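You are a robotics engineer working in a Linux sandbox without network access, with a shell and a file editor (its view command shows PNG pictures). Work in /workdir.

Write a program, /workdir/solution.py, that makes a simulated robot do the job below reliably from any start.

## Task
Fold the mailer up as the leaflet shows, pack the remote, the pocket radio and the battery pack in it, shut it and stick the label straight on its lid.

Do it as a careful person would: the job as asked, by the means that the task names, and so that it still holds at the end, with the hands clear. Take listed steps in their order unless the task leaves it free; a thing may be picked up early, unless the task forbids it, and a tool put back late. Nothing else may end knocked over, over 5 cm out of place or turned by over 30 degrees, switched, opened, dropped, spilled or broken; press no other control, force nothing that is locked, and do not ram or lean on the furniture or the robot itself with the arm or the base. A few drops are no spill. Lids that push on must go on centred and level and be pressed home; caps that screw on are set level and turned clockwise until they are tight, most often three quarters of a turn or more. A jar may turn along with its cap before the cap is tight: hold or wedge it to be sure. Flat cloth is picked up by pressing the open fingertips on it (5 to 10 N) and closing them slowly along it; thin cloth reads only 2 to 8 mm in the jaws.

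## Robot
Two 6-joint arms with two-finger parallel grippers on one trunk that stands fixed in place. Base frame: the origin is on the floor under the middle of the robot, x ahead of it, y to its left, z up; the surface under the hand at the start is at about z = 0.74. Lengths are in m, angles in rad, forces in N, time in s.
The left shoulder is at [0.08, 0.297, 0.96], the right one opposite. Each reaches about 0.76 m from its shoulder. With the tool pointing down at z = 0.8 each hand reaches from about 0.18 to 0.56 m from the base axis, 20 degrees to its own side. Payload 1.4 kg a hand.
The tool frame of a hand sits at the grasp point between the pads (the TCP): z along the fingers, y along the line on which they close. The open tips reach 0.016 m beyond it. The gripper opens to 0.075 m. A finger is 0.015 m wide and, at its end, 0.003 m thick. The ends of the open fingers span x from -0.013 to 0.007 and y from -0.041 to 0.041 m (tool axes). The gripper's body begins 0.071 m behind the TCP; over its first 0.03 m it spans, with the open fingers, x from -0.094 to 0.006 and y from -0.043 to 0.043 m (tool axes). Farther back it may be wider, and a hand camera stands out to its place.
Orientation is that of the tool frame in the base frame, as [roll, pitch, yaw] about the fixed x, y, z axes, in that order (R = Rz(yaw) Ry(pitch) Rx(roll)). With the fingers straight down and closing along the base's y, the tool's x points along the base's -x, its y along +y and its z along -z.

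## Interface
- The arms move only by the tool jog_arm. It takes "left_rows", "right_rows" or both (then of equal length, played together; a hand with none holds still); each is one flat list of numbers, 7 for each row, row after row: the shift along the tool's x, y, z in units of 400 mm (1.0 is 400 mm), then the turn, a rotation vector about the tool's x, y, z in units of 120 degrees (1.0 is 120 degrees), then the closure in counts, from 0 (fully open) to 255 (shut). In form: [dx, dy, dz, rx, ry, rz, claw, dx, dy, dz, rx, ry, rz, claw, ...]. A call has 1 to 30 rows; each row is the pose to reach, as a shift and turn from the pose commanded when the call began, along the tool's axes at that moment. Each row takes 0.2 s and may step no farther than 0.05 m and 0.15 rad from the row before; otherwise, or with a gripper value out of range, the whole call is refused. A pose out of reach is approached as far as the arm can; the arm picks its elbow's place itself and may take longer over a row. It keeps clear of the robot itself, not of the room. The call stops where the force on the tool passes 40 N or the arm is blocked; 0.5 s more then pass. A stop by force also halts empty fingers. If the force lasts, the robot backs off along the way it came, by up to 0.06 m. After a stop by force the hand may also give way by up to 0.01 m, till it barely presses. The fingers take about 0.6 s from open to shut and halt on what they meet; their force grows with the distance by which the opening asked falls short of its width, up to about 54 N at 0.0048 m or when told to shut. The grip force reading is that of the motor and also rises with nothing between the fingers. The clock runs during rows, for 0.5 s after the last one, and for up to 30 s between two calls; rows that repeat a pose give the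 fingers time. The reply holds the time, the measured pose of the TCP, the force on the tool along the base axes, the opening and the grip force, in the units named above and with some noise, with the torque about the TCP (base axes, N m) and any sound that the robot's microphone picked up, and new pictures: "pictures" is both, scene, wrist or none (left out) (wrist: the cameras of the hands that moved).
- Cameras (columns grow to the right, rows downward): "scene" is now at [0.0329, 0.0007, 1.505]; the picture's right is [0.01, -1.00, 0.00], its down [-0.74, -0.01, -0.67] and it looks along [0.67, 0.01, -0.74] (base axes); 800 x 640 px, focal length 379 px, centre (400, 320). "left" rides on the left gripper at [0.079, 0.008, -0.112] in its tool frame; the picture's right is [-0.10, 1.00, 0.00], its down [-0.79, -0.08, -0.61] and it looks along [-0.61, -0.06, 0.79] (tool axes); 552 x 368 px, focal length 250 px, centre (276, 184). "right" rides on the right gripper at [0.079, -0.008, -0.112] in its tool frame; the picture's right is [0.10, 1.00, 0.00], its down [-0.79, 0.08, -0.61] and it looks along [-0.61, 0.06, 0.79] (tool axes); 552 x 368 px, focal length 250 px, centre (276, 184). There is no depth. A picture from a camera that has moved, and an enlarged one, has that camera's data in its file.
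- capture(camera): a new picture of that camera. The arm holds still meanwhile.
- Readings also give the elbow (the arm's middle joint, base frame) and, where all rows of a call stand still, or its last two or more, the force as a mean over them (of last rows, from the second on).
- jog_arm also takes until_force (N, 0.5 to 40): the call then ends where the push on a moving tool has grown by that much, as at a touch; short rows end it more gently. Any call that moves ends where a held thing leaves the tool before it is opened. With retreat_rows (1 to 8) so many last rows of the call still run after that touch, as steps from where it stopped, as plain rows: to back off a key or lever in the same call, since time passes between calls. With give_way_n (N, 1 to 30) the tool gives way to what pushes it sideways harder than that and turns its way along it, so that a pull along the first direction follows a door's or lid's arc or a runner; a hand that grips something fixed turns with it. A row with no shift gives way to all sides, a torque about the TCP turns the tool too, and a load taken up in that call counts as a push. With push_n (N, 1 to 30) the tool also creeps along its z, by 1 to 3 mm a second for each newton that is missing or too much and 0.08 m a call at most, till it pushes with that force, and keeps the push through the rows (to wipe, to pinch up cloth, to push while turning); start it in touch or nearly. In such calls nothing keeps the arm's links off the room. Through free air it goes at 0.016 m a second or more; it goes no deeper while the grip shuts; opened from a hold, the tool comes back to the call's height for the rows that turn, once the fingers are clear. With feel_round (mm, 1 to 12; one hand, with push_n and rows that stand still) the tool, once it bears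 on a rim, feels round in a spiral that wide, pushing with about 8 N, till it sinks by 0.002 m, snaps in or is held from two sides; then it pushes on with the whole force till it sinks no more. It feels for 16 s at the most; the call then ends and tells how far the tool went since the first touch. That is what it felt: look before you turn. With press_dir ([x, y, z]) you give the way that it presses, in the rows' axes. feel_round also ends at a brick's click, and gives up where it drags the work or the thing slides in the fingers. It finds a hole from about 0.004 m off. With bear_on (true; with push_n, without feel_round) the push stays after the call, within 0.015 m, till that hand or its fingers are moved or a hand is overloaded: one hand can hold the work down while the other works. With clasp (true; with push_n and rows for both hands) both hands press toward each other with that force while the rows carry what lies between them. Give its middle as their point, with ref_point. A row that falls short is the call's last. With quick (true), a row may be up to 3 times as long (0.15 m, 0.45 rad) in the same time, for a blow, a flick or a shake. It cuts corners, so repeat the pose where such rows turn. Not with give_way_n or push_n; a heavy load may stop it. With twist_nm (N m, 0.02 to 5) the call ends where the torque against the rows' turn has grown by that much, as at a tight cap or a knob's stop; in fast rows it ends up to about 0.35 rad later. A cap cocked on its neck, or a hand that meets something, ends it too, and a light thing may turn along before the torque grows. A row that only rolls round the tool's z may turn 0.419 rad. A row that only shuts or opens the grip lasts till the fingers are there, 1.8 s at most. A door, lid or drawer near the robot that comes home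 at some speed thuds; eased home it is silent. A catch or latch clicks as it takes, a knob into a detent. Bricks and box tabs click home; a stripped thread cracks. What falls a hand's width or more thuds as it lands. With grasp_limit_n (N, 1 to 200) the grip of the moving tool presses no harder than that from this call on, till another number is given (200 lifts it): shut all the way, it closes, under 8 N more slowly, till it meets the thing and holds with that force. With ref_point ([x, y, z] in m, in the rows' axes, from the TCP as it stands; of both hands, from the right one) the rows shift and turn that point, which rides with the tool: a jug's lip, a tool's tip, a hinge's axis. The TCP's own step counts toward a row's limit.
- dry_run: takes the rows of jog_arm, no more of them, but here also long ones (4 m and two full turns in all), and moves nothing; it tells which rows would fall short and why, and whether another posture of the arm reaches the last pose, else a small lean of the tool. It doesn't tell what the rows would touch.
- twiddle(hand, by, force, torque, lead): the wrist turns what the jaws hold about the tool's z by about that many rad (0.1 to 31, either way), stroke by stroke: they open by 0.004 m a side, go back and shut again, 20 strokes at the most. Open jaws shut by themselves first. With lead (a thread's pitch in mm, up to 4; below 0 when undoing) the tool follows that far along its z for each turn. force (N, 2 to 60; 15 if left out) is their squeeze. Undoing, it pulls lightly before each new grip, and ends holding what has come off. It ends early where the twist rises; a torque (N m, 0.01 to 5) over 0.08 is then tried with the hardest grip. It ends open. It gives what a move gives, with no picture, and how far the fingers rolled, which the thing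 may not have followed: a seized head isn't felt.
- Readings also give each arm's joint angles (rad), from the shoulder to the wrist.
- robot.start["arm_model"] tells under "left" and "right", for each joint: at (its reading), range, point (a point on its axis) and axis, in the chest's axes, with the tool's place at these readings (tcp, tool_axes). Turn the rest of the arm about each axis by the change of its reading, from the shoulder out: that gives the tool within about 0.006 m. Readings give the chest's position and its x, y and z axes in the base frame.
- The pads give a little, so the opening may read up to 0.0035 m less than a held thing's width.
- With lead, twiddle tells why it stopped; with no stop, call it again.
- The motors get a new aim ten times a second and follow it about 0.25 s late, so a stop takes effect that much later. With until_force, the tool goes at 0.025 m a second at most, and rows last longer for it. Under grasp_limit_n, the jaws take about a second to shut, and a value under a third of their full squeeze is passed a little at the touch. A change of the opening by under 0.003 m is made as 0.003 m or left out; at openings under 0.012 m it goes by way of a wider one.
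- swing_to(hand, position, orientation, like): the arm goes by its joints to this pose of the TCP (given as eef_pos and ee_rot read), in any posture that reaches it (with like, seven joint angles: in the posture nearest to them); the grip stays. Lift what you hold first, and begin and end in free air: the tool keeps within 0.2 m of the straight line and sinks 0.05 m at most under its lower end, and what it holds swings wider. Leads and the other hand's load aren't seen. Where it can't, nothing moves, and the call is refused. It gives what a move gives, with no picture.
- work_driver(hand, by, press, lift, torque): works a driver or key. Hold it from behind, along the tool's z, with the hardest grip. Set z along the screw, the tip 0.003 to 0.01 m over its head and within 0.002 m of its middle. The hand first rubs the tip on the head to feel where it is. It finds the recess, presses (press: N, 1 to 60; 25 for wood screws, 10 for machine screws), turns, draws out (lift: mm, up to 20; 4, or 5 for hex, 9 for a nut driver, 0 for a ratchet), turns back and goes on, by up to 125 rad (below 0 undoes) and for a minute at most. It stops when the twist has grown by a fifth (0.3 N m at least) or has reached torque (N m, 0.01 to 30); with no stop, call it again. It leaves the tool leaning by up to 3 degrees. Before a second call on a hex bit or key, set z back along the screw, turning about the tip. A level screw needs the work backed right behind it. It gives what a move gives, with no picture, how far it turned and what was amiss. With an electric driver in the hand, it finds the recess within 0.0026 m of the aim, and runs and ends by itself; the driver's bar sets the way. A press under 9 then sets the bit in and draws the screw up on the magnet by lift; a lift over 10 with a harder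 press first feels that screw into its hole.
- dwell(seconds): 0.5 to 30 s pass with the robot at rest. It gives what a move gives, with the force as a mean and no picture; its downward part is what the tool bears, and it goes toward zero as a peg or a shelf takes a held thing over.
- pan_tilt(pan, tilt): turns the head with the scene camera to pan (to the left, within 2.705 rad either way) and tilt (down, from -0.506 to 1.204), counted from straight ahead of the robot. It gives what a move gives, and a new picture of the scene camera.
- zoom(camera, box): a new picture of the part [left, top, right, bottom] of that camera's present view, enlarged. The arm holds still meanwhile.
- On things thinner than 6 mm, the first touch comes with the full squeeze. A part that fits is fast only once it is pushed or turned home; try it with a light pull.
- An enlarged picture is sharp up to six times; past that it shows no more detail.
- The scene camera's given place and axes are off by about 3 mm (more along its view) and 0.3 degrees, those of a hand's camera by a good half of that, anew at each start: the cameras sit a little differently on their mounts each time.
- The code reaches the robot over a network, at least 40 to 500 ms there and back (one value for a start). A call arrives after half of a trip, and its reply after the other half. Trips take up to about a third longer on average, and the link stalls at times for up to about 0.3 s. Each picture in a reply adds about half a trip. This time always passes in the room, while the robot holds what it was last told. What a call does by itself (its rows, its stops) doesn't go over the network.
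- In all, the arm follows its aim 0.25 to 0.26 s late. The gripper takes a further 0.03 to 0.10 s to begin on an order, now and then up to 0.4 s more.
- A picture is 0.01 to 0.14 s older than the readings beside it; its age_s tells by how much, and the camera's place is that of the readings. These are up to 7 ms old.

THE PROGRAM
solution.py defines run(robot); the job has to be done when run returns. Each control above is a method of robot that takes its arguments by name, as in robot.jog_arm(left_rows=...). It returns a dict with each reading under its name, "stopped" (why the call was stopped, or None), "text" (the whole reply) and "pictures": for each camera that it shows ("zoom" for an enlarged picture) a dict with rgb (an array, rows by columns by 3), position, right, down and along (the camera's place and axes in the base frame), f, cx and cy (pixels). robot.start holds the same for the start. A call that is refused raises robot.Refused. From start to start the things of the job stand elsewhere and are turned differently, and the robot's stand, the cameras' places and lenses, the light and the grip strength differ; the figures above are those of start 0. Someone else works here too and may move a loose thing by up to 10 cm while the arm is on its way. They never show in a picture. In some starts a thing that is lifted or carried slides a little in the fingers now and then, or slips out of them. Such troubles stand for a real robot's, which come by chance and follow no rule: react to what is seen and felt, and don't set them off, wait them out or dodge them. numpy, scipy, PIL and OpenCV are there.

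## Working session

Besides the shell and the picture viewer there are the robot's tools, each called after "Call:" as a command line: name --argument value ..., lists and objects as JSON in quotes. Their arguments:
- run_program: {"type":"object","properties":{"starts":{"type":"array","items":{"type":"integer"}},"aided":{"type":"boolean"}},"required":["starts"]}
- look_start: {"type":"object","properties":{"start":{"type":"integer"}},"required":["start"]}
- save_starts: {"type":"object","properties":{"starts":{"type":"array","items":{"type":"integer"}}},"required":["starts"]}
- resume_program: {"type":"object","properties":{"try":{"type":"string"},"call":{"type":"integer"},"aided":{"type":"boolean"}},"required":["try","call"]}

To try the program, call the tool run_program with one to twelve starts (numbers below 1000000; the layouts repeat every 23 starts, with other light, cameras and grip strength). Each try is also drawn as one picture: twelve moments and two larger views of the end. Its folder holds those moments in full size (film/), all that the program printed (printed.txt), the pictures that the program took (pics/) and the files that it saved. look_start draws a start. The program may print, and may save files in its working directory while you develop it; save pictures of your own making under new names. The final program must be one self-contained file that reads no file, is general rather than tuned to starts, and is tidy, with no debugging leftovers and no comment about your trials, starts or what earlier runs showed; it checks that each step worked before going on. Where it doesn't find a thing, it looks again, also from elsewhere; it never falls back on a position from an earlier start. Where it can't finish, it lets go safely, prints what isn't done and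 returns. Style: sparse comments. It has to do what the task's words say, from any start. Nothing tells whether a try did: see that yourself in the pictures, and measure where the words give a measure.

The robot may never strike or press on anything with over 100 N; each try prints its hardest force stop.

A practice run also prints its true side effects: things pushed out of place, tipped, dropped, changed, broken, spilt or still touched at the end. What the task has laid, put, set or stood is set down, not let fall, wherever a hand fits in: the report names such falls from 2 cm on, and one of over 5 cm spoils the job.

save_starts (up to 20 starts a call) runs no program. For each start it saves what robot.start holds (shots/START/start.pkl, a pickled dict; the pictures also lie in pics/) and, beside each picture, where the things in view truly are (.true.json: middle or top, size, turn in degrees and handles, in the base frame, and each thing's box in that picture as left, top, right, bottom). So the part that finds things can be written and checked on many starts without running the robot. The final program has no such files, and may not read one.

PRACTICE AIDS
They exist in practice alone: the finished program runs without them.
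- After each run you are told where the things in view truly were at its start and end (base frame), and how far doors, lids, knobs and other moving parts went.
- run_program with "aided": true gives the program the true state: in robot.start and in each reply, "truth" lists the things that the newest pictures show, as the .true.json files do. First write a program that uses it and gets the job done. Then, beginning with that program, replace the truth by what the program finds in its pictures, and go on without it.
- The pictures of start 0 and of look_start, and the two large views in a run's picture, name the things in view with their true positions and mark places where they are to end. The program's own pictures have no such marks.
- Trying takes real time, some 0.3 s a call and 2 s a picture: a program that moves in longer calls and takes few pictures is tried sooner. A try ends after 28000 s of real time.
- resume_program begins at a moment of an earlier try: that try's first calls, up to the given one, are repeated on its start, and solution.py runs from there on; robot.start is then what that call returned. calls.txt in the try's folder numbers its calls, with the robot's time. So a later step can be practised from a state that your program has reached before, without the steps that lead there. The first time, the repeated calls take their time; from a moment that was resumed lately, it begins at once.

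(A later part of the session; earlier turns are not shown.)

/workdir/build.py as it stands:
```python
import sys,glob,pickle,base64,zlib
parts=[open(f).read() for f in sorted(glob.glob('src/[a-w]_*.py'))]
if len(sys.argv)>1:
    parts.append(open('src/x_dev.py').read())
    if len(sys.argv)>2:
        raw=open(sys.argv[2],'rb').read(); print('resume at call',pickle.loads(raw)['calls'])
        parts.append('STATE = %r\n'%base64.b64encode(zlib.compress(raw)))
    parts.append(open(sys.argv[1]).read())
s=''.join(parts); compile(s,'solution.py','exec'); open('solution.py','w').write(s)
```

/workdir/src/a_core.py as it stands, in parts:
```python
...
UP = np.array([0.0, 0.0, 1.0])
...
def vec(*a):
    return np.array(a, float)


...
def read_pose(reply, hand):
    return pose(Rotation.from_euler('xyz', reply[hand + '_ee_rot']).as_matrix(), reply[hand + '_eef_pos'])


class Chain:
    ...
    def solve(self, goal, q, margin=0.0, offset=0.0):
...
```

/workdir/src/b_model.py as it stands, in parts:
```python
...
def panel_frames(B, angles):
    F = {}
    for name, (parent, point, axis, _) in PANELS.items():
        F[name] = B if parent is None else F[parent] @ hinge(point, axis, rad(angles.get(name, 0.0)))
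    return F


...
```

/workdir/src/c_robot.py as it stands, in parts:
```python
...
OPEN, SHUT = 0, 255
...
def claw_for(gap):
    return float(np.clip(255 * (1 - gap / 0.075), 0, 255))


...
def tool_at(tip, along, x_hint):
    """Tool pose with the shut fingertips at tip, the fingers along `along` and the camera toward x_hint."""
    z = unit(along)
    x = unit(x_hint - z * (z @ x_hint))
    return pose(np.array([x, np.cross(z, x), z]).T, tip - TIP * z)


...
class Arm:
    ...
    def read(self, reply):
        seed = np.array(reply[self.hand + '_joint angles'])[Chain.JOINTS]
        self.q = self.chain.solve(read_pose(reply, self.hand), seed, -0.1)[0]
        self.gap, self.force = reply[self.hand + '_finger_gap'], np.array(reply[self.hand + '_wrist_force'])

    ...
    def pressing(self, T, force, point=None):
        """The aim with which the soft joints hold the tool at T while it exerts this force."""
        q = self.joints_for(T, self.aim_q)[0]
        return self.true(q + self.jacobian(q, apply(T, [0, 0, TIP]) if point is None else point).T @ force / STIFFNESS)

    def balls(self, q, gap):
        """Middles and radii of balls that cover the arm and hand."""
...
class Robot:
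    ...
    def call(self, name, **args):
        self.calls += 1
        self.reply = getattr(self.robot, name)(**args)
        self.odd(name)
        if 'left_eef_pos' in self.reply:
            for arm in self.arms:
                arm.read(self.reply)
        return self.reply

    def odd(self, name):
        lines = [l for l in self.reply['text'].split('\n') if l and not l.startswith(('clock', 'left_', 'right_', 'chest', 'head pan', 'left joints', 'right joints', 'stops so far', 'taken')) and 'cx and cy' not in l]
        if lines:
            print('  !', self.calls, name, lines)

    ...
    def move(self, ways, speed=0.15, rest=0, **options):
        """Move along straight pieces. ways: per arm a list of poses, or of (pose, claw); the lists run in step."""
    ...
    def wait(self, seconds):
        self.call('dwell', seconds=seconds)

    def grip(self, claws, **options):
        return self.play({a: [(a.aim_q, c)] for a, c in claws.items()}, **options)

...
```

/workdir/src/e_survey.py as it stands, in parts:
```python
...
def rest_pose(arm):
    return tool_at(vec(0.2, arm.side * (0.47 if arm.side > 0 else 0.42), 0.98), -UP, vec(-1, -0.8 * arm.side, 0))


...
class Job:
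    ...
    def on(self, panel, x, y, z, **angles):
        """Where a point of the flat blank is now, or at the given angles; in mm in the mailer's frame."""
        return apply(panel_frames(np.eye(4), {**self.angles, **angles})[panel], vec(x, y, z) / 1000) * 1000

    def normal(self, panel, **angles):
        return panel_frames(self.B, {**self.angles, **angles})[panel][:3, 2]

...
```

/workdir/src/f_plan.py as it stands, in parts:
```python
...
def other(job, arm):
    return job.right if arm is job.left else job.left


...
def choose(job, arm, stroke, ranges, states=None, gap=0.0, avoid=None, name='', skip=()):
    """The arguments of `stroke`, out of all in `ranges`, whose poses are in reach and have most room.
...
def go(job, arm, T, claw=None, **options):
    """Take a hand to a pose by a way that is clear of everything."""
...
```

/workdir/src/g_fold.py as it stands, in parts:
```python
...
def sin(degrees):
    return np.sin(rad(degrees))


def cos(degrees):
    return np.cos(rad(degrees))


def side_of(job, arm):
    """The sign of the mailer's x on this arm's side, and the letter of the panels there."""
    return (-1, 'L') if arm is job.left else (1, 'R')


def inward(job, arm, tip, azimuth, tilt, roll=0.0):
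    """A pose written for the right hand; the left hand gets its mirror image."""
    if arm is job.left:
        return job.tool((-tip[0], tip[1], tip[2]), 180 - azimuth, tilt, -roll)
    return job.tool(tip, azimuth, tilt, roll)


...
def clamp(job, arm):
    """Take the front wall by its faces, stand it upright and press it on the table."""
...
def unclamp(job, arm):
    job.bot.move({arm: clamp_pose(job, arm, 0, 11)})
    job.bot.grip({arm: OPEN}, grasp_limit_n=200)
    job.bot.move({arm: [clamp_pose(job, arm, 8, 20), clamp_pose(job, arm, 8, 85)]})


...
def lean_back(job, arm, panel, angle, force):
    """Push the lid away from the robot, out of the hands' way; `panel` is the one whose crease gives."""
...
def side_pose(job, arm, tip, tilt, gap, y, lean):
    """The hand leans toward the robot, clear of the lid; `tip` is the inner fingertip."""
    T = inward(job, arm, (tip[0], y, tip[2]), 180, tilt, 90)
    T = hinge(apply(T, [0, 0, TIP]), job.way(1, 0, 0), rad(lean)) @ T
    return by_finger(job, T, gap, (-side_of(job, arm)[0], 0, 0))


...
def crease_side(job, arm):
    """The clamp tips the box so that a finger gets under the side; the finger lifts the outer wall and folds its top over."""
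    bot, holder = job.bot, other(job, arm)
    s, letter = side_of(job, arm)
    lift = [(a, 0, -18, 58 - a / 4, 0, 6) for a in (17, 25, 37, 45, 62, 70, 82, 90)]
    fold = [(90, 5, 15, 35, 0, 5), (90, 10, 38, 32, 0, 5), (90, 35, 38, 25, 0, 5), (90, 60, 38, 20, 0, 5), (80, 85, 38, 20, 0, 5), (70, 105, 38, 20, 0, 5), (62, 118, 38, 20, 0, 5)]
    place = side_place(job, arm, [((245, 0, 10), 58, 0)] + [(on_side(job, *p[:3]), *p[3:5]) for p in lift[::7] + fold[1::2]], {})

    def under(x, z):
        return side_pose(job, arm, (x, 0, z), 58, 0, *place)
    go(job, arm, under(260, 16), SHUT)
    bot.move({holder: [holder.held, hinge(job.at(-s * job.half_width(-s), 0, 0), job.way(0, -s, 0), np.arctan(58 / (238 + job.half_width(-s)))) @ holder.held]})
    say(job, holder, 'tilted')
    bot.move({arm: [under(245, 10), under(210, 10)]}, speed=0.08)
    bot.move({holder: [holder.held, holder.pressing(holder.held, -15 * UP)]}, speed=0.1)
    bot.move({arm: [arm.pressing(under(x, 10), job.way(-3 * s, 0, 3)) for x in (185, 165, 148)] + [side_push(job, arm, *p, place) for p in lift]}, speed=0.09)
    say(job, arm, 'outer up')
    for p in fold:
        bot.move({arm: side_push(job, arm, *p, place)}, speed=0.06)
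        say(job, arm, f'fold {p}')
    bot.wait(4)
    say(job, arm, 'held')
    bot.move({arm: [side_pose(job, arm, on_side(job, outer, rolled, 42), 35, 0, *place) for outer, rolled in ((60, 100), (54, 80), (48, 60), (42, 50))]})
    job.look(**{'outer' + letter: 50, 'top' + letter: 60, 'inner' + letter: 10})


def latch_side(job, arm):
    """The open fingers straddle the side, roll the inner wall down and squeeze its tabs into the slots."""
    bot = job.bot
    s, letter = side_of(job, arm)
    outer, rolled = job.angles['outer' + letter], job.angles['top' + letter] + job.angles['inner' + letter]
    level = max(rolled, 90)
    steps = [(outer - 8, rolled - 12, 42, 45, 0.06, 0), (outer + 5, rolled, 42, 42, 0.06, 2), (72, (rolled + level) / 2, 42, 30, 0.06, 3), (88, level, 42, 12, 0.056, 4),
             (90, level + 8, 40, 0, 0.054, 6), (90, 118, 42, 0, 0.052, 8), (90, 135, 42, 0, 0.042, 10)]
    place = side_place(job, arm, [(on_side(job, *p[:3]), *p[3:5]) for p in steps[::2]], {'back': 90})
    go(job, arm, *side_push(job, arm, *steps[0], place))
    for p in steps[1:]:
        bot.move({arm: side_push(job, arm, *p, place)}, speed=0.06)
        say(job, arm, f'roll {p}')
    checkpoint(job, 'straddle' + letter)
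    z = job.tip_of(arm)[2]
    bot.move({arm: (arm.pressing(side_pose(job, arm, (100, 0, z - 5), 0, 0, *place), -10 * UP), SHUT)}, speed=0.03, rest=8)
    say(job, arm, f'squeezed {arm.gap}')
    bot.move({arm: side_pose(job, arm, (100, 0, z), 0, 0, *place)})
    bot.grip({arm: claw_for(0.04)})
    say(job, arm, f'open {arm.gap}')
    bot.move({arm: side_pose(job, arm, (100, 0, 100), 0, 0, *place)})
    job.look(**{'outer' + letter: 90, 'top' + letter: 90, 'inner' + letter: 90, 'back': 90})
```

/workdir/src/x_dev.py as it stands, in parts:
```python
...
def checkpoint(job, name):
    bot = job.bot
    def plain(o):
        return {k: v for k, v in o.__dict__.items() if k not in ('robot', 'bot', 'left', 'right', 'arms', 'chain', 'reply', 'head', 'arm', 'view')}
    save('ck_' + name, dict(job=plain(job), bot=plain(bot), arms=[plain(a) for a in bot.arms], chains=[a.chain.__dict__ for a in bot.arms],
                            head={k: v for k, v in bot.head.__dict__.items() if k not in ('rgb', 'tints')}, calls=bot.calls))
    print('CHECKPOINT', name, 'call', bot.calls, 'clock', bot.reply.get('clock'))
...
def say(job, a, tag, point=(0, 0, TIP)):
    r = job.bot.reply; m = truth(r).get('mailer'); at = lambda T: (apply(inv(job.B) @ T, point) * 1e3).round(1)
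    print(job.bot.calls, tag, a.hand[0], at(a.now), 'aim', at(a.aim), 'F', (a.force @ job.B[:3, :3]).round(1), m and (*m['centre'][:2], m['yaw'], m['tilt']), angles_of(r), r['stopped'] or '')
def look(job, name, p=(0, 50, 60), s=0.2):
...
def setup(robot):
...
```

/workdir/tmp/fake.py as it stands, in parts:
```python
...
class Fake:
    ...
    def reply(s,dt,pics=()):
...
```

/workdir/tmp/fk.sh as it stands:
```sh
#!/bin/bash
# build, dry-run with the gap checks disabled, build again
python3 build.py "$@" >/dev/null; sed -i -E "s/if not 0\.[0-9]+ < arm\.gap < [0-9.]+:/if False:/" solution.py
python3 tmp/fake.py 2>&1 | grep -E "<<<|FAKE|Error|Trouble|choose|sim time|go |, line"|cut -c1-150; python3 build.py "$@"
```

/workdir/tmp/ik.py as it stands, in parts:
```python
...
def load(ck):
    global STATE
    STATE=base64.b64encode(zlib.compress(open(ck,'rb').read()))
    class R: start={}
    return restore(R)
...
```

View /workdir/runs/039_start5/film.png

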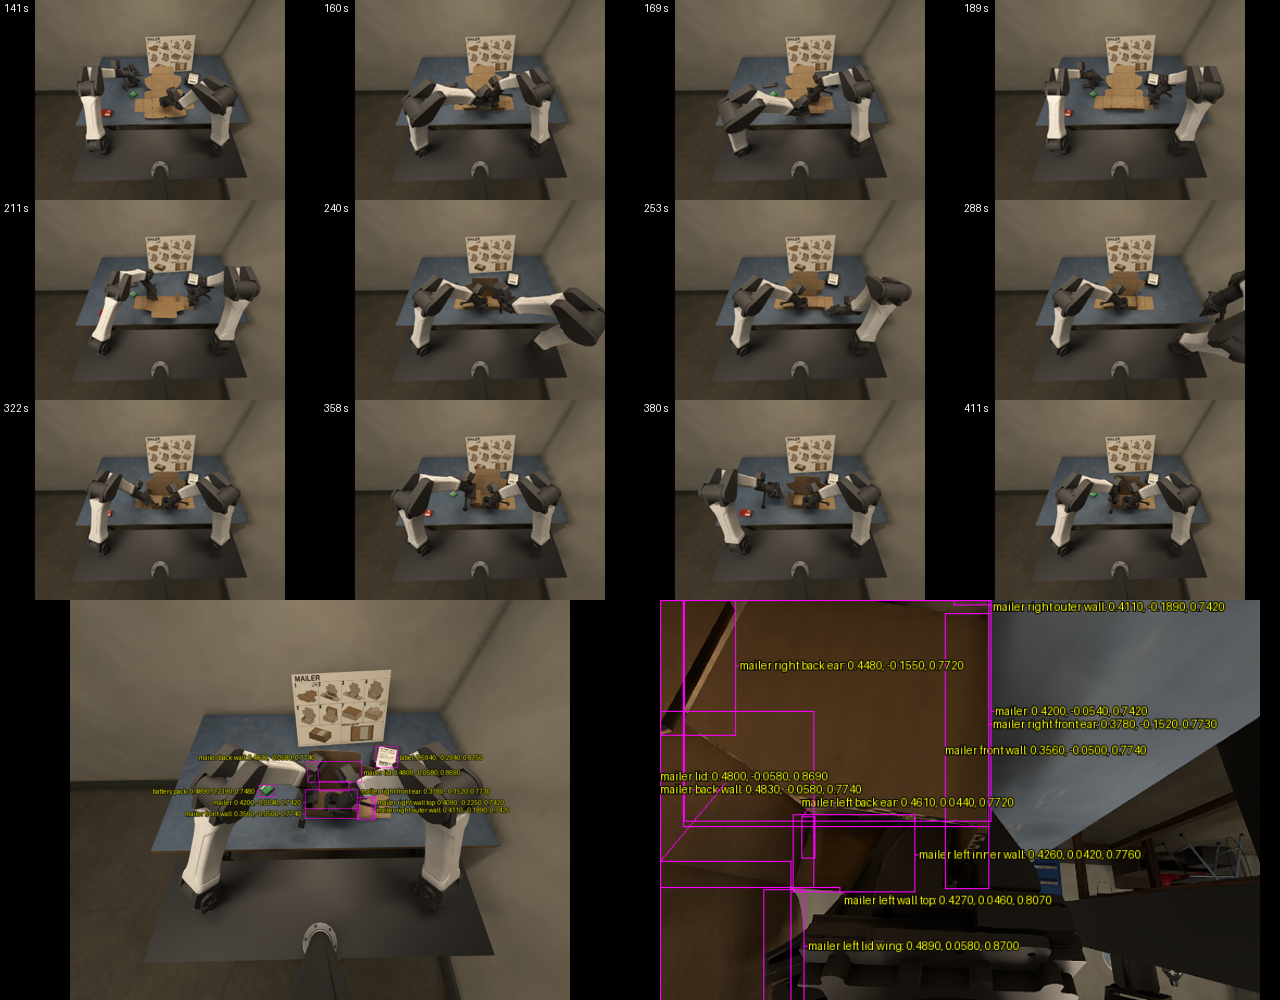

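```bash
cd /workdir && python3 - <<'EOF'
s=open('src/g_fold.py').read()
i=s.index("    checkpoint(job, 'straddle' + letter)")
s=s[:i]+'''    checkpoint(job, 'straddle' + letter)
    holder = other(job, arm)

    def squeeze(gap, z, force):
        T = side_pose(job, arm, (104.7 - 1000 * gap, 0, z), 0, gap, *place)
        bot.move({arm: (arm.pressing(T, -force * UP), claw_for(gap)), holder: holder.pressing(holder.held, -8 * UP)}, speed=0.04, rest=2)
        say(job, arm, f'gap {gap} {arm.gap} {bot.reply[arm.hand + "_gripper_force"]}')
    bot.heard = []
    for gap in (0.033, 0.026, 0.019):
        squeeze(gap, 20, 4)
    for last in (0.0105, 0.01, 0.0095, 0.009):
        for gap, z, force in ((0.014, 20, 2), (last, 16, 5), (last, 5, 8)):
            squeeze(gap, z, force)
        bot.wait(1)
        if bot.heard:
            break
    bot.move({arm: (side_pose(job, arm, (87, 0, 12), 0, 0.026, *place), claw_for(0.026))}, speed=0.05)
    bot.move({arm: side_pose(job, arm, (87, 0, 95), 0, 0.026, *place)})
    job.look(**{'outer' + letter: 90, 'top' + letter: 85, 'inner' + letter: 95, 'back': 90})


def fold_wing(job, arm):
    s, letter = side_of(job, arm)
    wing, holder = 'wing' + letter, other(job, arm)

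    def tip(angle, first, last, tilt, roll):
        lid = job.angles.get('lid', 0) + np.interp(angle, (0, 20, 90, 160), (0, 10, 0, -10))
        point = job.on(wing, s * 135, 195, -4, **{wing: angle, 'lid': lid}) * [s, 1, 1]
        return inward(job, arm, point, 180 - np.interp(angle, (0, 160), (first, last)), tilt, roll)
    first = job.angles.get(wing, 0) - 25
    arc = (first, 0, 30, 60, 90, 120, 155)
    option, _ = choose(job, arm, lambda *o: [tip(a, *o) for a in arc], ((-10, 0, 10, -20), (50, 35, 65), (55, 45, 65, 35), (90, 45, 0, 135, 180)),
                       [{wing: max(a, first + 25)} for a in arc], 0, holder.balls(holder.q, 0), 'a wing')
    go(job, arm, tip(first, *option), SHUT)
    for part in np.split(np.linspace(first + 30, 160, 12), 4):
        job.bot.move({arm: [arm.pressing(tip(a, *option), 5 * job.normal(wing, **{wing: a})) for a in part]}, speed=0.12)
        say(job, arm, f'{wing} {part[-1]}')
    job.bot.wait(5)
    job.bot.move({arm: [tip(a, *option) for a in (140, 120, 100, 80, 60, 45)]})
    job.look(**{wing: 90})
'''
s=s.replace(", (80, 85, 38, 20, 0, 5), (70, 105, 38, 20, 0, 5), (62, 118, 38, 20, 0, 5)]",", (80, 85, 38, 20, 0, 5), (74, 98, 38, 20, 0, 5)]")
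open('src/g_fold.py','w').write(s)
s=open('src/c_robot.py').read()
s=s.replace("""        self.odd(name)
""","""        self.odd(name)
        self.heard += [line for line in self.reply['text'].split('\\n') if line.startswith('heard') and 'click' in line]
""")
open('src/c_robot.py','w').write(s)
EOF
cat > tmp/e32.py <<'EOF'
def run(robot):
    setup(robot)
    arm=L; place=(-15,20); bot.calls=174
    L.aim_q=L.q=L.chain.solve(read_pose(robot.start,'left'),L.q,-0.1)[0]
EOF
python3 - <<'EOF'
import pickle
d=pickle.load(open('/workdir/runs/039_start5/ck_g10.pkl','rb')); print(d['calls'], d['arms'][0]['claw'], d['arms'][1]['claw'])
EOF
cat > tmp/e32.py <<'EOF'
def run(robot):
    setup(robot)
    arm=L; place=(-15,20)
    bot.wait(2)
    bot.move({arm: (side_pose(job, arm, (87, 0, 12), 0, 0.026, *place), claw_for(0.026)), R: R.pressing(R.held,-15*UP)}, speed=0.05)
    bot.move({arm: side_pose(job, arm, (87, 0, 95), 0, 0.026, *place)})
    job.look(topL=80,innerL=100,outerL=90,back=90)
    bot.move({arm:(side_pose(job,arm,(98,0,80),0,0,*place),SHUT)})
    bot.move({arm:[side_pose(job,arm,(98,0,71),0,0,*place), arm.pressing(side_pose(job,arm,(98,0,68),0,0,*place),-3*UP)]},speed=0.05); say(job,arm,'touch')
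    bot.move({arm:arm.pressing(side_pose(job,arm,(98,0,68),0,0,*place),-18*UP)},speed=0.05,rest=8); say(job,arm,'press')
    bot.move({arm:[side_pose(job,arm,(98,0,70),0,0,*place),side_pose(job,arm,(98,0,90),0,0,*place)]}); say(job,arm,'off')
    lean_back(job,L,'lid',-45,4)
    go(job,L,rest_pose(L)); unclamp(job,R); go(job,R,rest_pose(R)); job.look(); checkpoint(job,'sideL')
    clamp(job,L)
    crease_side(job,R); checkpoint(job,'creasedR')
    latch_side(job,R); checkpoint(job,'sideR')
    fold_wing(job,R); checkpoint(job,'wingR')
EOF
tmp/fk.sh tmp/e32.py runs/039_start5/ck_g10.pkl
```

```text
167 221.0 255.0
  choose the lid left [115, 55, 90] room 13 slack 0.52
  choose the side right [-15, 12] room 13 slack 0.59
  choose the side right [-15, 12] room 23 slack 0.78
  choose a wing right [0, 50, 65, 90] room 9 slack 0.42
sim time 136.4
resume at call 167
```

Call:
resume_program --try "039_start5" --call 167 --aided true

```text
start 5: the program ran to its end; ended at 525 s after 65 calls; force stops 0; side effects: parcel front is still touched; picture: runs/040_start5/film.png
truly, at the start (base frame, m): mailer middle [0.365, -0.052, 0.741], turned -82.0 degrees; remote middle [0.586, 0.256, 0.748], turned 99.0 degrees; mailer inside top [0.369, -0.051, 0.743], turned -82.0 degrees; pocket radio middle [0.322, 0.414, 0.749], turned 83.0 degrees; battery pack middle [0.488, 0.218, 0.748], turned -44.0 degrees; label middle [0.594, -0.294, 0.815], turned -107.0 degrees; mailer front wall middle [0.27, -0.065, 0.741], turned to 0.0 degrees (shut 90.0, open 0.0); mailer right front ear middle [0.289, -0.192, 0.741], turned to -0.0 degrees (shut 90.0, open 0.0); mailer right outer wall middle [0.384, -0.186, 0.741], turned to 0.0 degrees (shut 90.0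, open 0.0); mailer back wall middle [0.461, -0.038, 0.741], turned to -0.0 degrees (shut 90.0, open 0.0); mailer right wall top middle [0.389, -0.222, 0.741], turned to 0.0 degrees (shut 90.0, open 0.0); mailer left front ear middle [0.253, 0.062, 0.741], turned to -0.0 degrees (shut 90.0, open 0.0); mailer left outer wall middle [0.346, 0.083, 0.741], turned to 0.0 degrees (shut 90.0, open 0.0); mailer right back ear middle [0.477, -0.166, 0.741], turned to 0.0 degrees (shut 90.0, open 0.0); mailer right inner wall middle [0.394, -0.257, 0.741], turned to 0.0 degrees (shut 90.0, open 0.0); mailer left wall top middle [0.341, 0.119, 0.741], turned to 0.0 degrees (shut 90.0, open 0.0)
truly, at the end (base frame, m): mailer middle [0.422, -0.052, 0.742], turned -94.0 degrees; remote middle [0.586, 0.256, 0.748], turned 99.0 degrees; mailer inside top [0.426, -0.052, 0.744], turned -94.0 degrees; battery pack middle [0.489, 0.219, 0.748], turned -43.0 degrees; label middle [0.594, -0.294, 0.815], turned -107.0 degrees; mailer right lid wing middle [0.464, -0.169, 0.871], turned to 20.2 degrees (shut 90.0, open 0.0); mailer front wall middle [0.358, -0.048, 0.774], turned to 90.3 degrees (shut 90.0, open 0.0); mailer left front ear middle [0.393, 0.05, 0.773], turned to 89.6 degrees (shut 90.0, open 0.0); mailer left inner wall middle [0.428, 0.044, 0.776], turned to 93.0 degrees (shut 90.0, open 0.0); mailer right wall top middle [0.415, -0.152, 0.808], turned to 81.8 degrees (shut 90.0, open 0.0); mailer left outer wall middle [0.428, 0.051, 0.775], turned to 89.6 degrees (shut 90.0, open 0.0); mailer left wall top middle [0.428, 0.048, 0.808], turned to 86.4 degrees (shut 90.0, open 0.0); mailer right back ear middle [0.45, -0.154, 0.773], turned to 89.6 degrees (shut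 90.0, open 0.0); mailer left back ear middle [0.463, 0.046, 0.773], turned to 89.6 degrees (shut 90.0, open 0.0); mailer right outer wall middle [0.416, -0.155, 0.775], turned to 89.6 degrees (shut 90.0, open 0.0); mailer right inner wall middle [0.416, -0.148, 0.776], turned to 97.5 degrees (shut 90.0, open 0.0)
truly, parts that move: mailer front wall turns from 90 (shut) to 0 (open) degrees: 0 at the start, 0 to 91.2 on the way, 90.3 at the end; mailer right front ear turns from 90 (shut) to 0 (open) degrees: -0 at the start, -0 to 90.8 on the way, 89.6 at the end; mailer right outer wall turns from 90 (shut) to 0 (open) degrees: 0 at the start, 0 to 90.4 on the way, 89.6 at the end; mailer back wall turns from 90 (shut) to 0 (open) degrees: -0 at the start, -0 to 91.2 on the way, 89.3 at the end; mailer right wall top turns from 90 (shut) to 0 (open) degrees: 0 at the start, 0 to 99.6 on the way, 81.8 at the end; mailer left front ear turns from 90 (shut) to 0 (open) degrees: -0 at the start, -0 to 90 on the way, 89.6 at the end; mailer left outer wall turns from 90 (shut) to 0 (open) degrees: 0 at the start, 0 to 90.4 on the way, 89.6 at the end; mailer right back ear turns from 90 (shut) to 0 (open) degrees: 0 at the start, 0 to 91.6 on the way, 89.6 at the end
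2.  -11. ] F [ 1.5 -1.2  9.5] (0.423, -0.051, -93.0, 0) {'fearR': 90, 'outerR': 90, 'innerR': 104, 'front': 90, 'topR': 76, 'bearR': 90, 'fearL': 90, 'innerL': 93, 'outerL': 90, 'topL': 86, 'bearL': 90} 
218 gap 0.014 0.0138 0.6 r [100.6 -19.2  14.4] aim [ 99.5 -19.1  15.8] F [ 0.3  0.3 -2.5] (0.423, -0.051, -93.0, 0) {'fearR': 90, 'innerR': 102, 'outerR': 90, 'front': 90, 'topR': 78, 'bearR': 90, 'fearL': 90, 'innerL': 93, 'outerL': 90, 'topL': 86, 'bearL': 90} 
  ! 219 jog_arm ['heard: click, click']
219 gap 0.01 0.0097 0.0 r [103.5 -22.4   5.8] aim [104.3 -25.4   5.7] F [-0.1  0.4  0.8] (0.423, -0.051, -93.0, 0) {'fearR': 90, 'outerR': 90, 'innerR': 99, 'front': 90, 'topR': 81, 'bearR': 90, 'fearL': 90, 'innerL': 93, 'outerL': 90, 'topL': 86, 'bearL': 90} 
220 gap 0.01 0.01 0.0 r [103.2 -23.8   2.8] aim [107.3 -32.  -11. ] F [0.1 0.3 9.2] (0.423, -0.051, -93.0, 0) {'fearR': 90, 'outerR': 90, 'innerR': 98, 'front': 90, 'topR': 82, 'bearR': 90, 'fearL': 90, 'innerL': 93, 'outerL': 90, 'topL': 86, 'bearL': 90} 
224 LOOK 4 outerR topR innerR back {'front': 90, 'topR': 82, 'innerR': 98, 'outerR': 90, 'fearL': 90, 'fearR': 90, 'bearR': 90, 'innerL': 93, 'outerL': 90, 'topL': 86}
CHECKPOINT sideR call 224 clock None
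  choose a wing right [0, 50, 65, 90] room 9 slack 0.36
226 wingR 33.18181818181819 r [120.3  49.2 141.8] aim [118.7  43.4 142.4] F [ 3.   6.9 -0.8] (0.423, -0.052, -93.0, 2) {'wingR': 8, 'front': 91, 'fearL': 90, 'innerL': 93, 'outerL': 90, 'topR': 82, 'topL': 86, 'bearR': 90, 'bearL': 90, 'outerR': 90, 'innerR': 98} 
227 wingR 75.45454545454545 r [102.4  42.9 147.2] aim [ 94.4  31.  147. ] F [5.5 5.1 0.4] (0.423, -0.052, -93.0, 2) {'wingR': 19, 'front': 91, 'fearL': 90, 'innerL': 93, 'topR': 82, 'outerL': 90, 'topL': 86, 'lid': 12, 'bearR': 90, 'bearL': 90, 'innerR': 98} 
228 wingR 117.72727272727273 r [ 76.9  60.  149.4] aim [ 69.   50.4 147.7] F [ 3.6  5.4 -1.9] (0.423, -0.051, -93.0, 2) {'front': 91, 'wingR': 34, 'fearL': 90, 'lid': 12, 'innerL': 93, 'outerL': 90, 'topR': 82, 'topL': 86, 'bearL': 90, 'bearR': 90} 
229 wingR 160.0 r [ 67.2  96.3 142.3] aim [ 58.9  88.9 138.2] F [ 4.3 -0.6  5.5] (0.423, -0.051, -93.0, 2) {'front': 91, 'wingR': 39, 'fearL': 90, 'lid': 12, 'innerL': 93, 'outerL': 90, 'topL': 86, 'bearL': 90, 'topR': 82, 'bearR': 90} 
232 LOOK 5 wingR {'wingR': 20, 'front': 90, 'fearL': 90, 'innerL': 93, 'topR': 82, 'outerL': 90, 'topL': 86, 'bearR': 90, 'bearL': 90, 'outerR': 90, 'innerR': 98}
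CHECKPOINT wingR call 232 clock None
```

```bash
cd /workdir && cut -c1-300 runs/040_start5/printed.txt | grep -v "^  ! .*held thing"
```

```text
  ! 168 dwell ['heard: click, click']
171 LOOK 0 topL innerL outerL back {'front': 90, 'topL': 80, 'innerL': 99, 'outerL': 90, 'fearL': 90, 'fearR': 89, 'wingL': -2, 'bearL': 90, 'bearR': 92}
173 touch l [-100.4  -15.7   70.1] aim [-101.8  -21.4   58.7] F [-0.4 -0.5  5.5] (0.42, -0.054, -94.0, 0) {'topL': 80, 'front': 90, 'innerL': 99, 'fearL': 90, 'outerL': 90, 'bearL': 90, 'fearR': 89, 'wingL': -2, 'bearR': 92, 'back': 91} 
174 press l [-101.   -16.5   68. ] aim [-122.1  -55.8   15.9] F [-1.3 -1.3 20.3] (0.42, -0.054, -94.0, 0) {'topL': 86, 'front': 90, 'fearL': 90, 'innerL': 93, 'outerL': 90, 'bearL': 90, 'fearR': 89, 'wingL': -2, 'bearR': 92, 'back': 91} 
175 off l [-100.1  -14.7   87.3] aim [-98. -15.  90.] F [-1.5 -1.2 -3.3] (0.42, -0.054, -94.0, 0) {'front': 90, 'topL': 86, 'innerL': 93, 'outerL': 90, 'fearL': 90, 'fearR': 89, 'wingL': -2, 'bearL': 90, 'bearR': 92, 'back': 91} 
  choose the lid left [115, 65, 0] room 13 slack 0.90
177 leant l [-75.1 129.6 133.8] aim [-80.9 128.1 123.3] F [-1.4 -3.5  1.2] (0.42, -0.054, -94.0, 0) {'front': 90, 'wingL': -2, 'fearR': 89, 'lid': -37, 'bearR': 92, 'fearL': 90, 'bearL': 90, 'back': 84, 'topL': 86} 
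179 LOOK 1 lid {'front': 90, 'wingL': -2, 'fearR': 89, 'lid': -18, 'topL': 86, 'bearR': 92, 'fearL': 90, 'back': 88, 'bearL': 90}
185 LOOK 2  {'fearR': 89, 'bearR': 92}
CHECKPOINT sideL call 185 clock None
188 clamped 0.0022 l [-22.1 -66.7   6. ] aim [-20. -64.  10.] F [-0.8 -0.8  0.2] (0.419, -0.053, -94.0, 0) {'front': 90, 'fearL': 90, 'innerL': 93, 'outerL': 90, 'topL': 86, 'bearL': 90, 'back': 88, 'fearR': 89, 'bearR': 92, 'lid': -18} 
  choose the side right [-15, 12] room 13 slack 0.59
191 tilted l [-24.3 -64.5  19. ] aim [-22.2 -64.   20.1] F [ 2.5  3.8 -2.1] (0.419, -0.053, -94.0, 9) {'front': 90, 'fearL': 90, 'innerL': 93, 'outerL': 90, 'topL': 86, 'bearL': 90, 'back': 88, 'fearR': 89} 
194 outer up r [100.5 -14.8  54.8] aim [ 86.8 -18.8  60. ] F [ 6.2 -4.   2.4] (0.423, -0.049, -92.0, 0) {'topR': 6, 'front': 90, 'fearR': 91, 'outerR': 90, 'innerR': 2, 'bearR': 92, 'fearL': 90, 'innerL': 93, 'outerL': 90, 'topL': 86, 'bearL': 90} 
195 fold (90, 5, 15, 35, 0, 5) r [ 98.7 -15.5  84.2] aim [ 89.6 -19.   89.8] F [ 2.  -2.8 -2.3] (0.423, -0.049, -92.0, 0) {'innerR': 2, 'front': 90, 'topR': 7, 'fearR': 90, 'outerR': 90, 'fearL': 90, 'bearR': 92, 'innerL': 93, 'outerL': 90, 'topL': 86} 
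196 fold (90, 10, 38, 32, 0, 5) r [ 88.1 -17.4 110.1] aim [ 84.3 -19.3 111.2] F [ 1.5 -0.4 -2.2] (0.423, -0.049, -92.0, 0) {'innerR': 7, 'front': 90, 'topR': 11, 'fearL': 90, 'fearR': 90, 'outerR': 90, 'innerL': 93, 'outerL': 90, 'topL': 86, 'bearR': 92} 
197 fold (90, 35, 38, 25, 0, 5) r [ 77.2 -18.6 102.6] aim [ 73.  -21.4  99.3] F [ 4.5 -4.9  2. ] (0.423, -0.049, -92.0, 0) {'innerR': 14, 'front': 90, 'topR': 22, 'fearL': 90, 'fearR': 90, 'outerR': 90, 'innerL': 93, 'outerL': 90, 'bearR': 92, 'topL': 86} 
198 fold (90, 60, 38, 20, 0, 5) r [ 64.8 -19.1  89. ] aim [ 68.9 -23.5  81.6] F [ 4.1 -4.2  4.1] (0.423, -0.049, -92.0, 0) {'innerR': 15, 'front': 90, 'topR': 47, 'fearL': 90, 'fearR': 90, 'outerR': 90, 'innerL': 93, 'bearR': 92, 'outerL': 90, 'topL': 86} 
199 fold (80, 85, 38, 20, 0, 5) r [ 73.7 -17.8  78. ] aim [ 81.8 -24.7  68.7] F [-0.3 -0.6  3. ] (0.423, -0.049, -92.0, 0) {'innerR': 14, 'front': 90, 'topR': 71, 'fearR': 89, 'outerR': 82, 'fearL': 90, 'bearR': 92, 'innerL': 93, 'outerL': 90, 'topL': 86} 
200 fold (74, 98, 38, 20, 0, 5) r [ 83.7 -17.9  70.1] aim [ 90.1 -25.1  62.6] F [-0.3  1.4  2.5] (0.423, -0.049, -92.0, 0) {'innerR': 13, 'front': 90, 'topR': 91, 'fearR': 89, 'outerR': 72, 'fearL': 90, 'bearR': 92, 'innerL': 93, 'outerL': 90, 'topL': 86} 
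201 held r [ 84.1 -18.1  69.6] aim [ 90.1 -25.1  62.6] F [-0.5 -0.1  2.7] (0.423, -0.05, -92.0, 0) {'innerR': 11, 'front': 90, 'topR': 93, 'fearR': 89, 'outerR': 72, 'fearL': 90, 'bearR': 91, 'innerL': 93, 'outerL': 90, 'topL': 86} 
203 LOOK 3 outerR topR innerR {'front': 90, 'innerR': 3, 'topR': 53, 'fearL': 90, 'outerR': 50, 'innerL': 93, 'fearR': 89, 'outerL': 90, 'topL': 86, 'bearR': 91, 'bearL': 90}
CHECKPOINT creasedR call 203 clock None
  choose the side right [-15, 12] room 6 slack 0.77
205 roll (54.5, 55.900000000000006, 42, 42, 0.06, 2) r [147.8 -13.6  76.1] aim [147.8 -13.4  76.5] F [ 1.1  3.7 -0.8] (0.423, -0.05, -93.0, 0) {'front': 90, 'topR': 53, 'innerR': 3, 'outerR': 57, 'fearL': 90, 'fearR': 89, 'innerL': 93, 'bearR': 91, 'outerL': 90, 'topL': 86} 
206 roll (72, 72.95, 42, 30, 0.06, 3) r [115.4 -15.4  74. ] aim [115.  -17.2  72.2] F [ 1.3 -2.9 -0.9] (0.423, -0.05, -93.0, 0) {'topR': 68, 'front': 90, 'innerR': 4, 'outerR': 74, 'fearR': 89, 'fearL': 90, 'bearR': 91, 'innerL': 93, 'outerL': 90, 'topL': 86} 
207 roll (88, 90, 42, 12, 0.056, 4) r [ 93.2 -17.5  61.2] aim [ 96.4 -22.1  57.1] F [ 1.8 -2.4  2.1] (0.423, -0.05, -93.0, 0) {'topR': 87, 'front': 90, 'innerR': 7, 'fearR': 90, 'outerR': 89, 'bearR': 91, 'fearL': 90, 'innerL': 93, 'outerL': 90, 'topL': 86} 
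208 roll (90, 98, 40, 0, 0.054, 6) r [ 92.8 -18.6  57.8] aim [ 95.5 -26.3  53. ] F [ 3.5 -6.6  2.7] (0.423, -0.05, -93.0, 0) {'topR': 98, 'front': 90, 'innerR': 9, 'fearR': 90, 'outerR': 90, 'bearR': 91, 'fearL': 90, 'innerL': 93, 'outerL': 90, 'topL': 86, 'bearL': 90} 
209 roll (90, 118, 42, 0, 0.052, 8) r [ 92.8 -20.1  46.1] aim [ 96.8 -30.6  36.6] F [1.  0.8 5.8] (0.423, -0.05, -93.0, 0) {'topR': 100, 'fearR': 90, 'front': 90, 'innerR': 25, 'outerR': 90, 'bearR': 91, 'fearL': 90, 'innerL': 93, 'outerL': 90, 'topL': 86, 'bearL': 90} 
210 roll (90, 135, 42, 0, 0.042, 10) r [ 90.5 -24.7  29.2] aim [ 99.  -35.   23.6] F [ 0.2 -1.6  2.3] (0.423, -0.05, -93.0, 0) {'fearR': 90, 'innerR': 43, 'outerR': 90, 'front': 90, 'topR': 100, 'bearR': 91, 'fearL': 90, 'innerL': 93, 'outerL': 90, 'topL': 86, 'bearL': 90} 
CHECKPOINT straddleR call 210 clock 482.8
211 gap 0.033 0.0321 0.6 r [ 91.1 -23.4  15.9] aim [ 92.1 -23.2  11.4] F [ 0.1 -0.8  3. ] (0.423, -0.05, -93.0, 0) {'fearR': 90, 'innerR': 56, 'outerR': 90, 'front': 90, 'topR': 99, 'bearR': 90, 'fearL': 90, 'innerL': 93, 'outerL': 90, 'topL': 86, 'bearL': 90} 
212 gap 0.026 0.0273 0.5 r [ 94.2 -23.5  15.8] aim [ 95.5 -23.2  11.5] F [-0.2 -0.1  1.9] (0.423, -0.05, -93.0, 0) {'fearR': 90, 'innerR': 65, 'outerR': 89, 'front': 90, 'topR': 96, 'bearR': 90, 'fearL': 90, 'innerL': 93, 'outerL': 90, 'topL': 86, 'bearL': 90} 
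213 gap 0.019 0.0186 0.0 r [ 99.3 -23.5  15.9] aim [ 99.3 -23.5  15.9] F [ 0.1 -0.5 -0.3] (0.423, -0.051, -93.0, 0) {'fearR': 90, 'innerR': 109, 'outerR': 90, 'front': 90, 'topR': 70, 'bearR': 90, 'fearL': 90, 'innerL': 93, 'outerL': 90, 'topL': 86, 'bearL': 90} stopped in row 3 (right hand): the he
214 gap 0.014 0.0157 0.0 r [ 99.6 -19.6  16.3] aim [ 99.5 -19.1  15.8] F [ 0.8 -0.8  0.7] (0.423, -0.051, -93.0, 0) {'fearR': 90, 'innerR': 109, 'outerR': 90, 'front': 90, 'topR': 70, 'bearR': 90, 'fearL': 90, 'innerL': 93, 'outerL': 90, 'topL': 86, 'bearL': 90} 
215 gap 0.0105 0.0089 16.7 r [104.1 -26.    4.3] aim [104.1 -25.4   5.7] F [ 0.3 -2.4  0.6] (0.423, -0.051, -93.0, 0) {'fearR': 90, 'outerR': 90, 'innerR': 112, 'front': 90, 'topR': 68, 'bearR': 90, 'fearL': 90, 'innerL': 93, 'outerL': 90, 'topL': 86, 'bearL': 90} 
216 gap 0.0105 0.013 0.1 r [104.9 -26.9   2.8] aim [107.1 -32.  -11. ] F [ 1.5 -1.2  9.5] (0.423, -0.051, -93.0, 0) {'fearR': 90, 'outerR': 90, 'innerR': 104, 'front': 90, 'topR': 76, 'bearR': 90, 'fearL': 90, 'innerL': 93, 'outerL': 90, 'topL': 86, 'bearL': 90} 
218 gap 0.014 0.0138 0.6 r [100.6 -19.2  14.4] aim [ 99.5 -19.1  15.8] F [ 0.3  0.3 -2.5] (0.423, -0.051, -93.0, 0) {'fearR': 90, 'innerR': 102, 'outerR': 90, 'front': 90, 'topR': 78, 'bearR': 90, 'fearL': 90, 'innerL': 93, 'outerL': 90, 'topL': 86, 'bearL': 90} 
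  ! 219 jog_arm ['heard: click, click']
219 gap 0.01 0.0097 0.0 r [103.5 -22.4   5.8] aim [104.3 -25.4   5.7] F [-0.1  0.4  0.8] (0.423, -0.051, -93.0, 0) {'fearR': 90, 'outerR': 90, 'innerR': 99, 'front': 90, 'topR': 81, 'bearR': 90, 'fearL': 90, 'innerL': 93, 'outerL': 90, 'topL': 86, 'bearL': 90} 
220 gap 0.01 0.01 0.0 r [103.2 -23.8   2.8] aim [107.3 -32.  -11. ] F [0.1 0.3 9.2] (0.423, -0.051, -93.0, 0) {'fearR': 90, 'outerR': 90, 'innerR': 98, 'front': 90, 'topR': 82, 'bearR': 90, 'fearL': 90, 'innerL': 93, 'outerL': 90, 'topL': 86, 'bearL': 90} 
224 LOOK 4 outerR topR innerR back {'front': 90, 'topR': 82, 'innerR': 98, 'outerR': 90, 'fearL': 90, 'fearR': 90, 'bearR': 90, 'innerL': 93, 'outerL': 90, 'topL': 86}
CHECKPOINT sideR call 224 clock None
  choose a wing right [0, 50, 65, 90] room 9 slack 0.36
226 wingR 33.18181818181819 r [120.3  49.2 141.8] aim [118.7  43.4 142.4] F [ 3.   6.9 -0.8] (0.423, -0.052, -93.0, 2) {'wingR': 8, 'front': 91, 'fearL': 90, 'innerL': 93, 'outerL': 90, 'topR': 82, 'topL': 86, 'bearR': 90, 'bearL': 90, 'outerR': 90, 'innerR': 98} 
227 wingR 75.45454545454545 r [102.4  42.9 147.2] aim [ 94.4  31.  147. ] F [5.5 5.1 0.4] (0.423, -0.052, -93.0, 2) {'wingR': 19, 'front': 91, 'fearL': 90, 'innerL': 93, 'topR': 82, 'outerL': 90, 'topL': 86, 'lid': 12, 'bearR': 90, 'bearL': 90, 'innerR': 98} 
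228 wingR 117.72727272727273 r [ 76.9  60.  149.4] aim [ 69.   50.4 147.7] F [ 3.6  5.4 -1.9] (0.423, -0.051, -93.0, 2) {'front': 91, 'wingR': 34, 'fearL': 90, 'lid': 12, 'innerL': 93, 'outerL': 90, 'topR': 82, 'topL': 86, 'bearL': 90, 'bearR': 90} 
229 wingR 160.0 r [ 67.2  96.3 142.3] aim [ 58.9  88.9 138.2] F [ 4.3 -0.6  5.5] (0.423, -0.051, -93.0, 2) {'front': 91, 'wingR': 39, 'fearL': 90, 'lid': 12, 'innerL': 93, 'outerL': 90, 'topL': 86, 'bearL': 90, 'topR': 82, 'bearR': 90} 
232 LOOK 5 wingR {'wingR': 20, 'front': 90, 'fearL': 90, 'innerL': 93, 'topR': 82, 'outerL': 90, 'topL': 86, 'bearR': 90, 'bearL': 90, 'outerR': 90, 'innerR': 98}
CHECKPOINT wingR call 232 clock None
```

```bash
cd /workdir
python3 - <<'EOF'
s=open('src/g_fold.py').read()
i=s.index("def fold_wing(job, arm):")
s=s[:i]+'''def hold_side(job, arm, avoid=None, states=None):
    """Take a finished side between the fingers and press it on the table."""
    def place(z, y, lean):
        return side_pose(job, arm, (100, 0, z), 0, 0, y, lean)
    option, _ = choose(job, arm, lambda *o: [place(20, *o)] * len(states or [0]), ((-15, -30, 0), (30, 40, 50, 20)), states, 0.01, avoid, 'a side wall',
                       [n + side_of(job, arm)[1] for n in ('outer', 'top', 'inner', 'fear', 'bear')])
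    arm.held, arm.clear = place(20, *option), place(90, *option)
    go(job, arm, arm.clear, claw_for(0.04))
    job.bot.move({arm: arm.held})
    job.bot.grip({arm: SHUT}, grasp_limit_n=200)
    say(job, arm, f'side held {arm.gap}')
    job.bot.move({arm: arm.pressing(arm.held, -14 * UP)}, speed=0.1)


def leave_side(job, arm):
    job.bot.move({arm: arm.held})
    job.bot.grip({arm: claw_for(0.035)})
    job.bot.move({arm: arm.clear})


def by_faces(job, panel, angle, point, direction, flip, back=0):
    """The pose that holds a panel at `point`, the fingers lying in its plane along `direction` (degrees, flat blank)."""
    along = vec(cos(direction), sin(direction), 0)
    T = tool_at(vec(*point, 1.5) / 1000 - back * along, along, flip * np.cross(UP, along))
    return panel_frames(job.B, {**job.angles, panel: angle})[panel] @ T


def twist(job, arm, panel, point, directions, last, name):
    """Take a flap by its faces and turn it about its crease, while the other hand holds the box."""
    bot, first = job.bot, job.angles.get(panel, 0)
    arc = np.linspace(first, last, 7)
    states = [{panel: a} for a in arc]
    option, swept = choose(job, arm, lambda *o: [by_faces(job, panel, a, point, *o) for a in arc], (directions, (1, -1)), states, 0.003, None, name, [panel])
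    go(job, arm, rest_pose(arm))
    hold_side(job, other(job, arm), swept, states)
    go(job, arm, by_faces(job, panel, first, point, *option, 0.055), claw_for(0.05))
    bot.move({arm: by_faces(job, panel, first, point, *option)})
    bot.grip({arm: SHUT}, grasp_limit_n=200)
    say(job, arm, f'{panel} held {arm.gap}')
    for part in np.split(np.linspace(first, last, 13)[1:], 3):
        bot.move({arm: [by_faces(job, panel, a, point, *option) for a in part]}, speed=0.12)
        say(job, arm, f'{panel} {part[-1]} {arm.gap}')
    bot.wait(5)
    say(job, arm, 'waited')
    rest = 0.62 * last
    bot.move({arm: [by_faces(job, panel, a, point, *option) for a in np.linspace(last, rest, 5)[1:]]}, speed=0.12)
    bot.grip({arm: claw_for(0.025)})
    bot.move({arm: by_faces(job, panel, rest, point, *option, 0.06)})
    job.angles[panel] = rest
    leave_side(job, other(job, arm))
    job.look(**{panel: rest})


def fold_wing(job, arm):
    s, letter = side_of(job, arm)
    twist(job, arm, 'wing' + letter, (s * 118, 205), [-90 - s * d for d in (45, 35, 55, 25, 65)], 152, 'a wing')


def fold_flap(job, arm):
    s = side_of(job, arm)[0]
    twist(job, arm, 'flap', (s * 20, 280), [-90 - s * d for d in (20, 10, 0, 30, 40)], 118, 'the tuck flap')
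'''
open('src/g_fold.py','w').write(s)
EOF
cat > tmp/e33.py <<'EOF'
def run(robot):
    setup(robot)
    job.angles['lid']=-18
    go(job,R,rest_pose(R)); unclamp(job,L); go(job,L,rest_pose(L)); job.look(); checkpoint(job,'free')
    fold_wing(job,R); checkpoint(job,'wingR')
    fold_wing(job,L); checkpoint(job,'wingL')
    fold_flap(job,R); checkpoint(job,'flap')
EOF
tmp/fk.sh tmp/e33.py runs/040_start5/ck_sideR.pkl
```

```text
sim time 12.400000000000002
  File "/workdir/tmp/fake.py", line 52, in <module>
  File "<string>", line 1533, in run
  File "<string>", line 1379, in fold_wing
  File "<string>", line 1356, in twist
  File "<string>", line 810, in choose
Trouble: the right arm cannot reach a wing
resume at call 224
```

```bash
cd /workdir && cat tmp/ik.py; cat tmp/fake.py
```

```text
import glob,pickle,zlib,base64
for f in sorted(glob.glob('src/[a-x]_*.py')): exec(open(f).read())
def load(ck):
    global STATE
    STATE=base64.b64encode(zlib.compress(open(ck,'rb').read()))
    class R: start={}
    return restore(R)
def chk(job,arm,T,tag=''):
    q,m=arm.joints_for(T,arm.chain.at); r=arm.chain.range
    print(tag,arm.hand,q.round(2),'miss %.3f'%m,'margin %.2f'%np.minimum(q-r[:,0],r[:,1]-q).min(),'cam',(apply(inv(job.B)@T,[.085,0,-.12])*1e3).round(0))
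"""kinematic dry run of solution.py:  python3 tmp/fake.py"""
import sys,os,pickle,numpy as np
src=open('/workdir/solution.py').read()
os.makedirs('/tmp/fake',exist_ok=True); os.chdir('/tmp/fake')
G={}; exec(src,G); globals().update({k:v for k,v in G.items() if not k.startswith('__')})
class Refused(Exception): pass
class Fake:
    Refused=Refused
    def __init__(s):
        s.start={}; j=restore(s); s.job=j
        s.order={a.hand:a.order.copy() for a in j.bot.arms}; s.q={a.hand:a.q.copy() for a in j.bot.arms}; s.claw={a.hand:a.claw for a in j.bot.arms}
        s.arms={a.hand:a for a in j.bot.arms}; s.t=0; s.n=j.bot.calls; s.log=[]; s.start=s.reply(0)
    def reply(s,dt,pics=()):
        s.t+=dt+0.3; r=dict(clock=s.t,stopped=None,text='',pictures={})
        for h in HANDS:
            T=s.arms[h].chain.frames(s.q[h])[0]
            r[h+'_eef_pos']=T[:3,3].tolist(); r[h+'_ee_rot']=Rotation.from_matrix(T[:3,:3]).as_euler('xyz').tolist()
            r[h+'_joint angles']=np.insert(s.q[h],2,0).tolist(); r[h+'_finger_gap']=round(0.075*(1-s.claw[h]/255),4); r[h+'_wrist_force']=[0,0,0]; r[h+'_gripper_force']=0
        for k in ('scene','zoom','left','right'):
            r['pictures'][k]=dict(rgb=np.zeros((640,800,3),np.uint8),f=379,cx=400,cy=320,position=[0.03,0,1.5],right=[0,-1,0],down=[-.74,0,-.67],along=[.67,0,-.74])
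        return r
    def check(s):
        out=[]
        for h in HANDS:
            a=s.arms[h]; T=a.true(s.q[h]); z=min(apply(T,x)[:,2].min() for x in hand_hulls(0.075*(1-s.claw[h]/255))[1:2]+hand_hulls(0.075*(1-s.claw[h]/255))[3:])
            r=a.chain.range; out+=[(z-TABLE)*1e3,np.minimum(s.q[h]-r[:,0],r[:,1]-s.q[h]).min()]
        A,B=(s.arms[h].balls(s.q[h],0.075*(1-s.claw[h]/255)) for h in HANDS); out+=[1e3*gap_to_balls(A,B).min(),1e3*min(gap_to_blocks(A,FIXED[1:]).min(),gap_to_blocks(B,FIXED[1:]).min())]
        s.log.append((s.n,dict(s.q),dict(s.claw)))
        return out
    def jog_arm(s,**k):
        s.n+=1; rows={h:np.reshape(k[h+'_rows'],(-1,7)) for h in HANDS if h+'_rows' in k}; n=len(next(iter(rows.values()))); assert n<=30
        O=dict(s.order); C=[]
        for i in range(n):
            for h,r in rows.items():
                T=O[h]@pose(rot(r[i,3:6]*rad(120)),r[i,:3]*0.4); d,a=apart(T,s.order[h])
                if d>0.05 or a>0.15: print('   FAKE refused step',h,i,d,a)
                s.order[h]=T; s.q[h],m=s.arms[h].chain.solve(T,s.q[h]); s.claw[h]=r[i,6]
                if m>0.002: print('   FAKE miss',h,i,m)
            C.append(s.check())
        c=np.min(C,0); bad=min(c[0],c[2])<-75 or min(c[1],c[3])<0.02 or c[4:].min()<2
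        if bad or '-v' in sys.argv: print('   call',s.n,'rows',n,'zbody L %.0f R %.0f  jmargin L %.2f R %.2f'%(c[0],c[2],c[1],c[3]),'clear',c[4:].round(0),'<<<<<<' if bad else '')
        return s.reply(0.2*n+0.5)
    def swing_to(s,hand,position,orientation,like):
        s.n+=1; s.order[hand]=pose(Rotation.from_euler('xyz',orientation).as_matrix(),position); q0=s.q[hand]; q1=np.array(like)[Chain.JOINTS]; C=[]
        for t in np.linspace(0,1,12): s.q[hand]=q0+(q1-q0)*t; C.append(s.check())
        print('   call',s.n,'swing',np.min(C,0).round(2)); return s.reply(2)
    def __getattr__(s,name):
        if name.startswith('_'): raise AttributeError
        def f(**k): s.n+=1; return s.reply(k.get('seconds',0))
        return f
f=Fake()
try: G['run'](f)
finally: print('sim time',f.t); pickle.dump(f.log,open('log.pkl','wb'))
```

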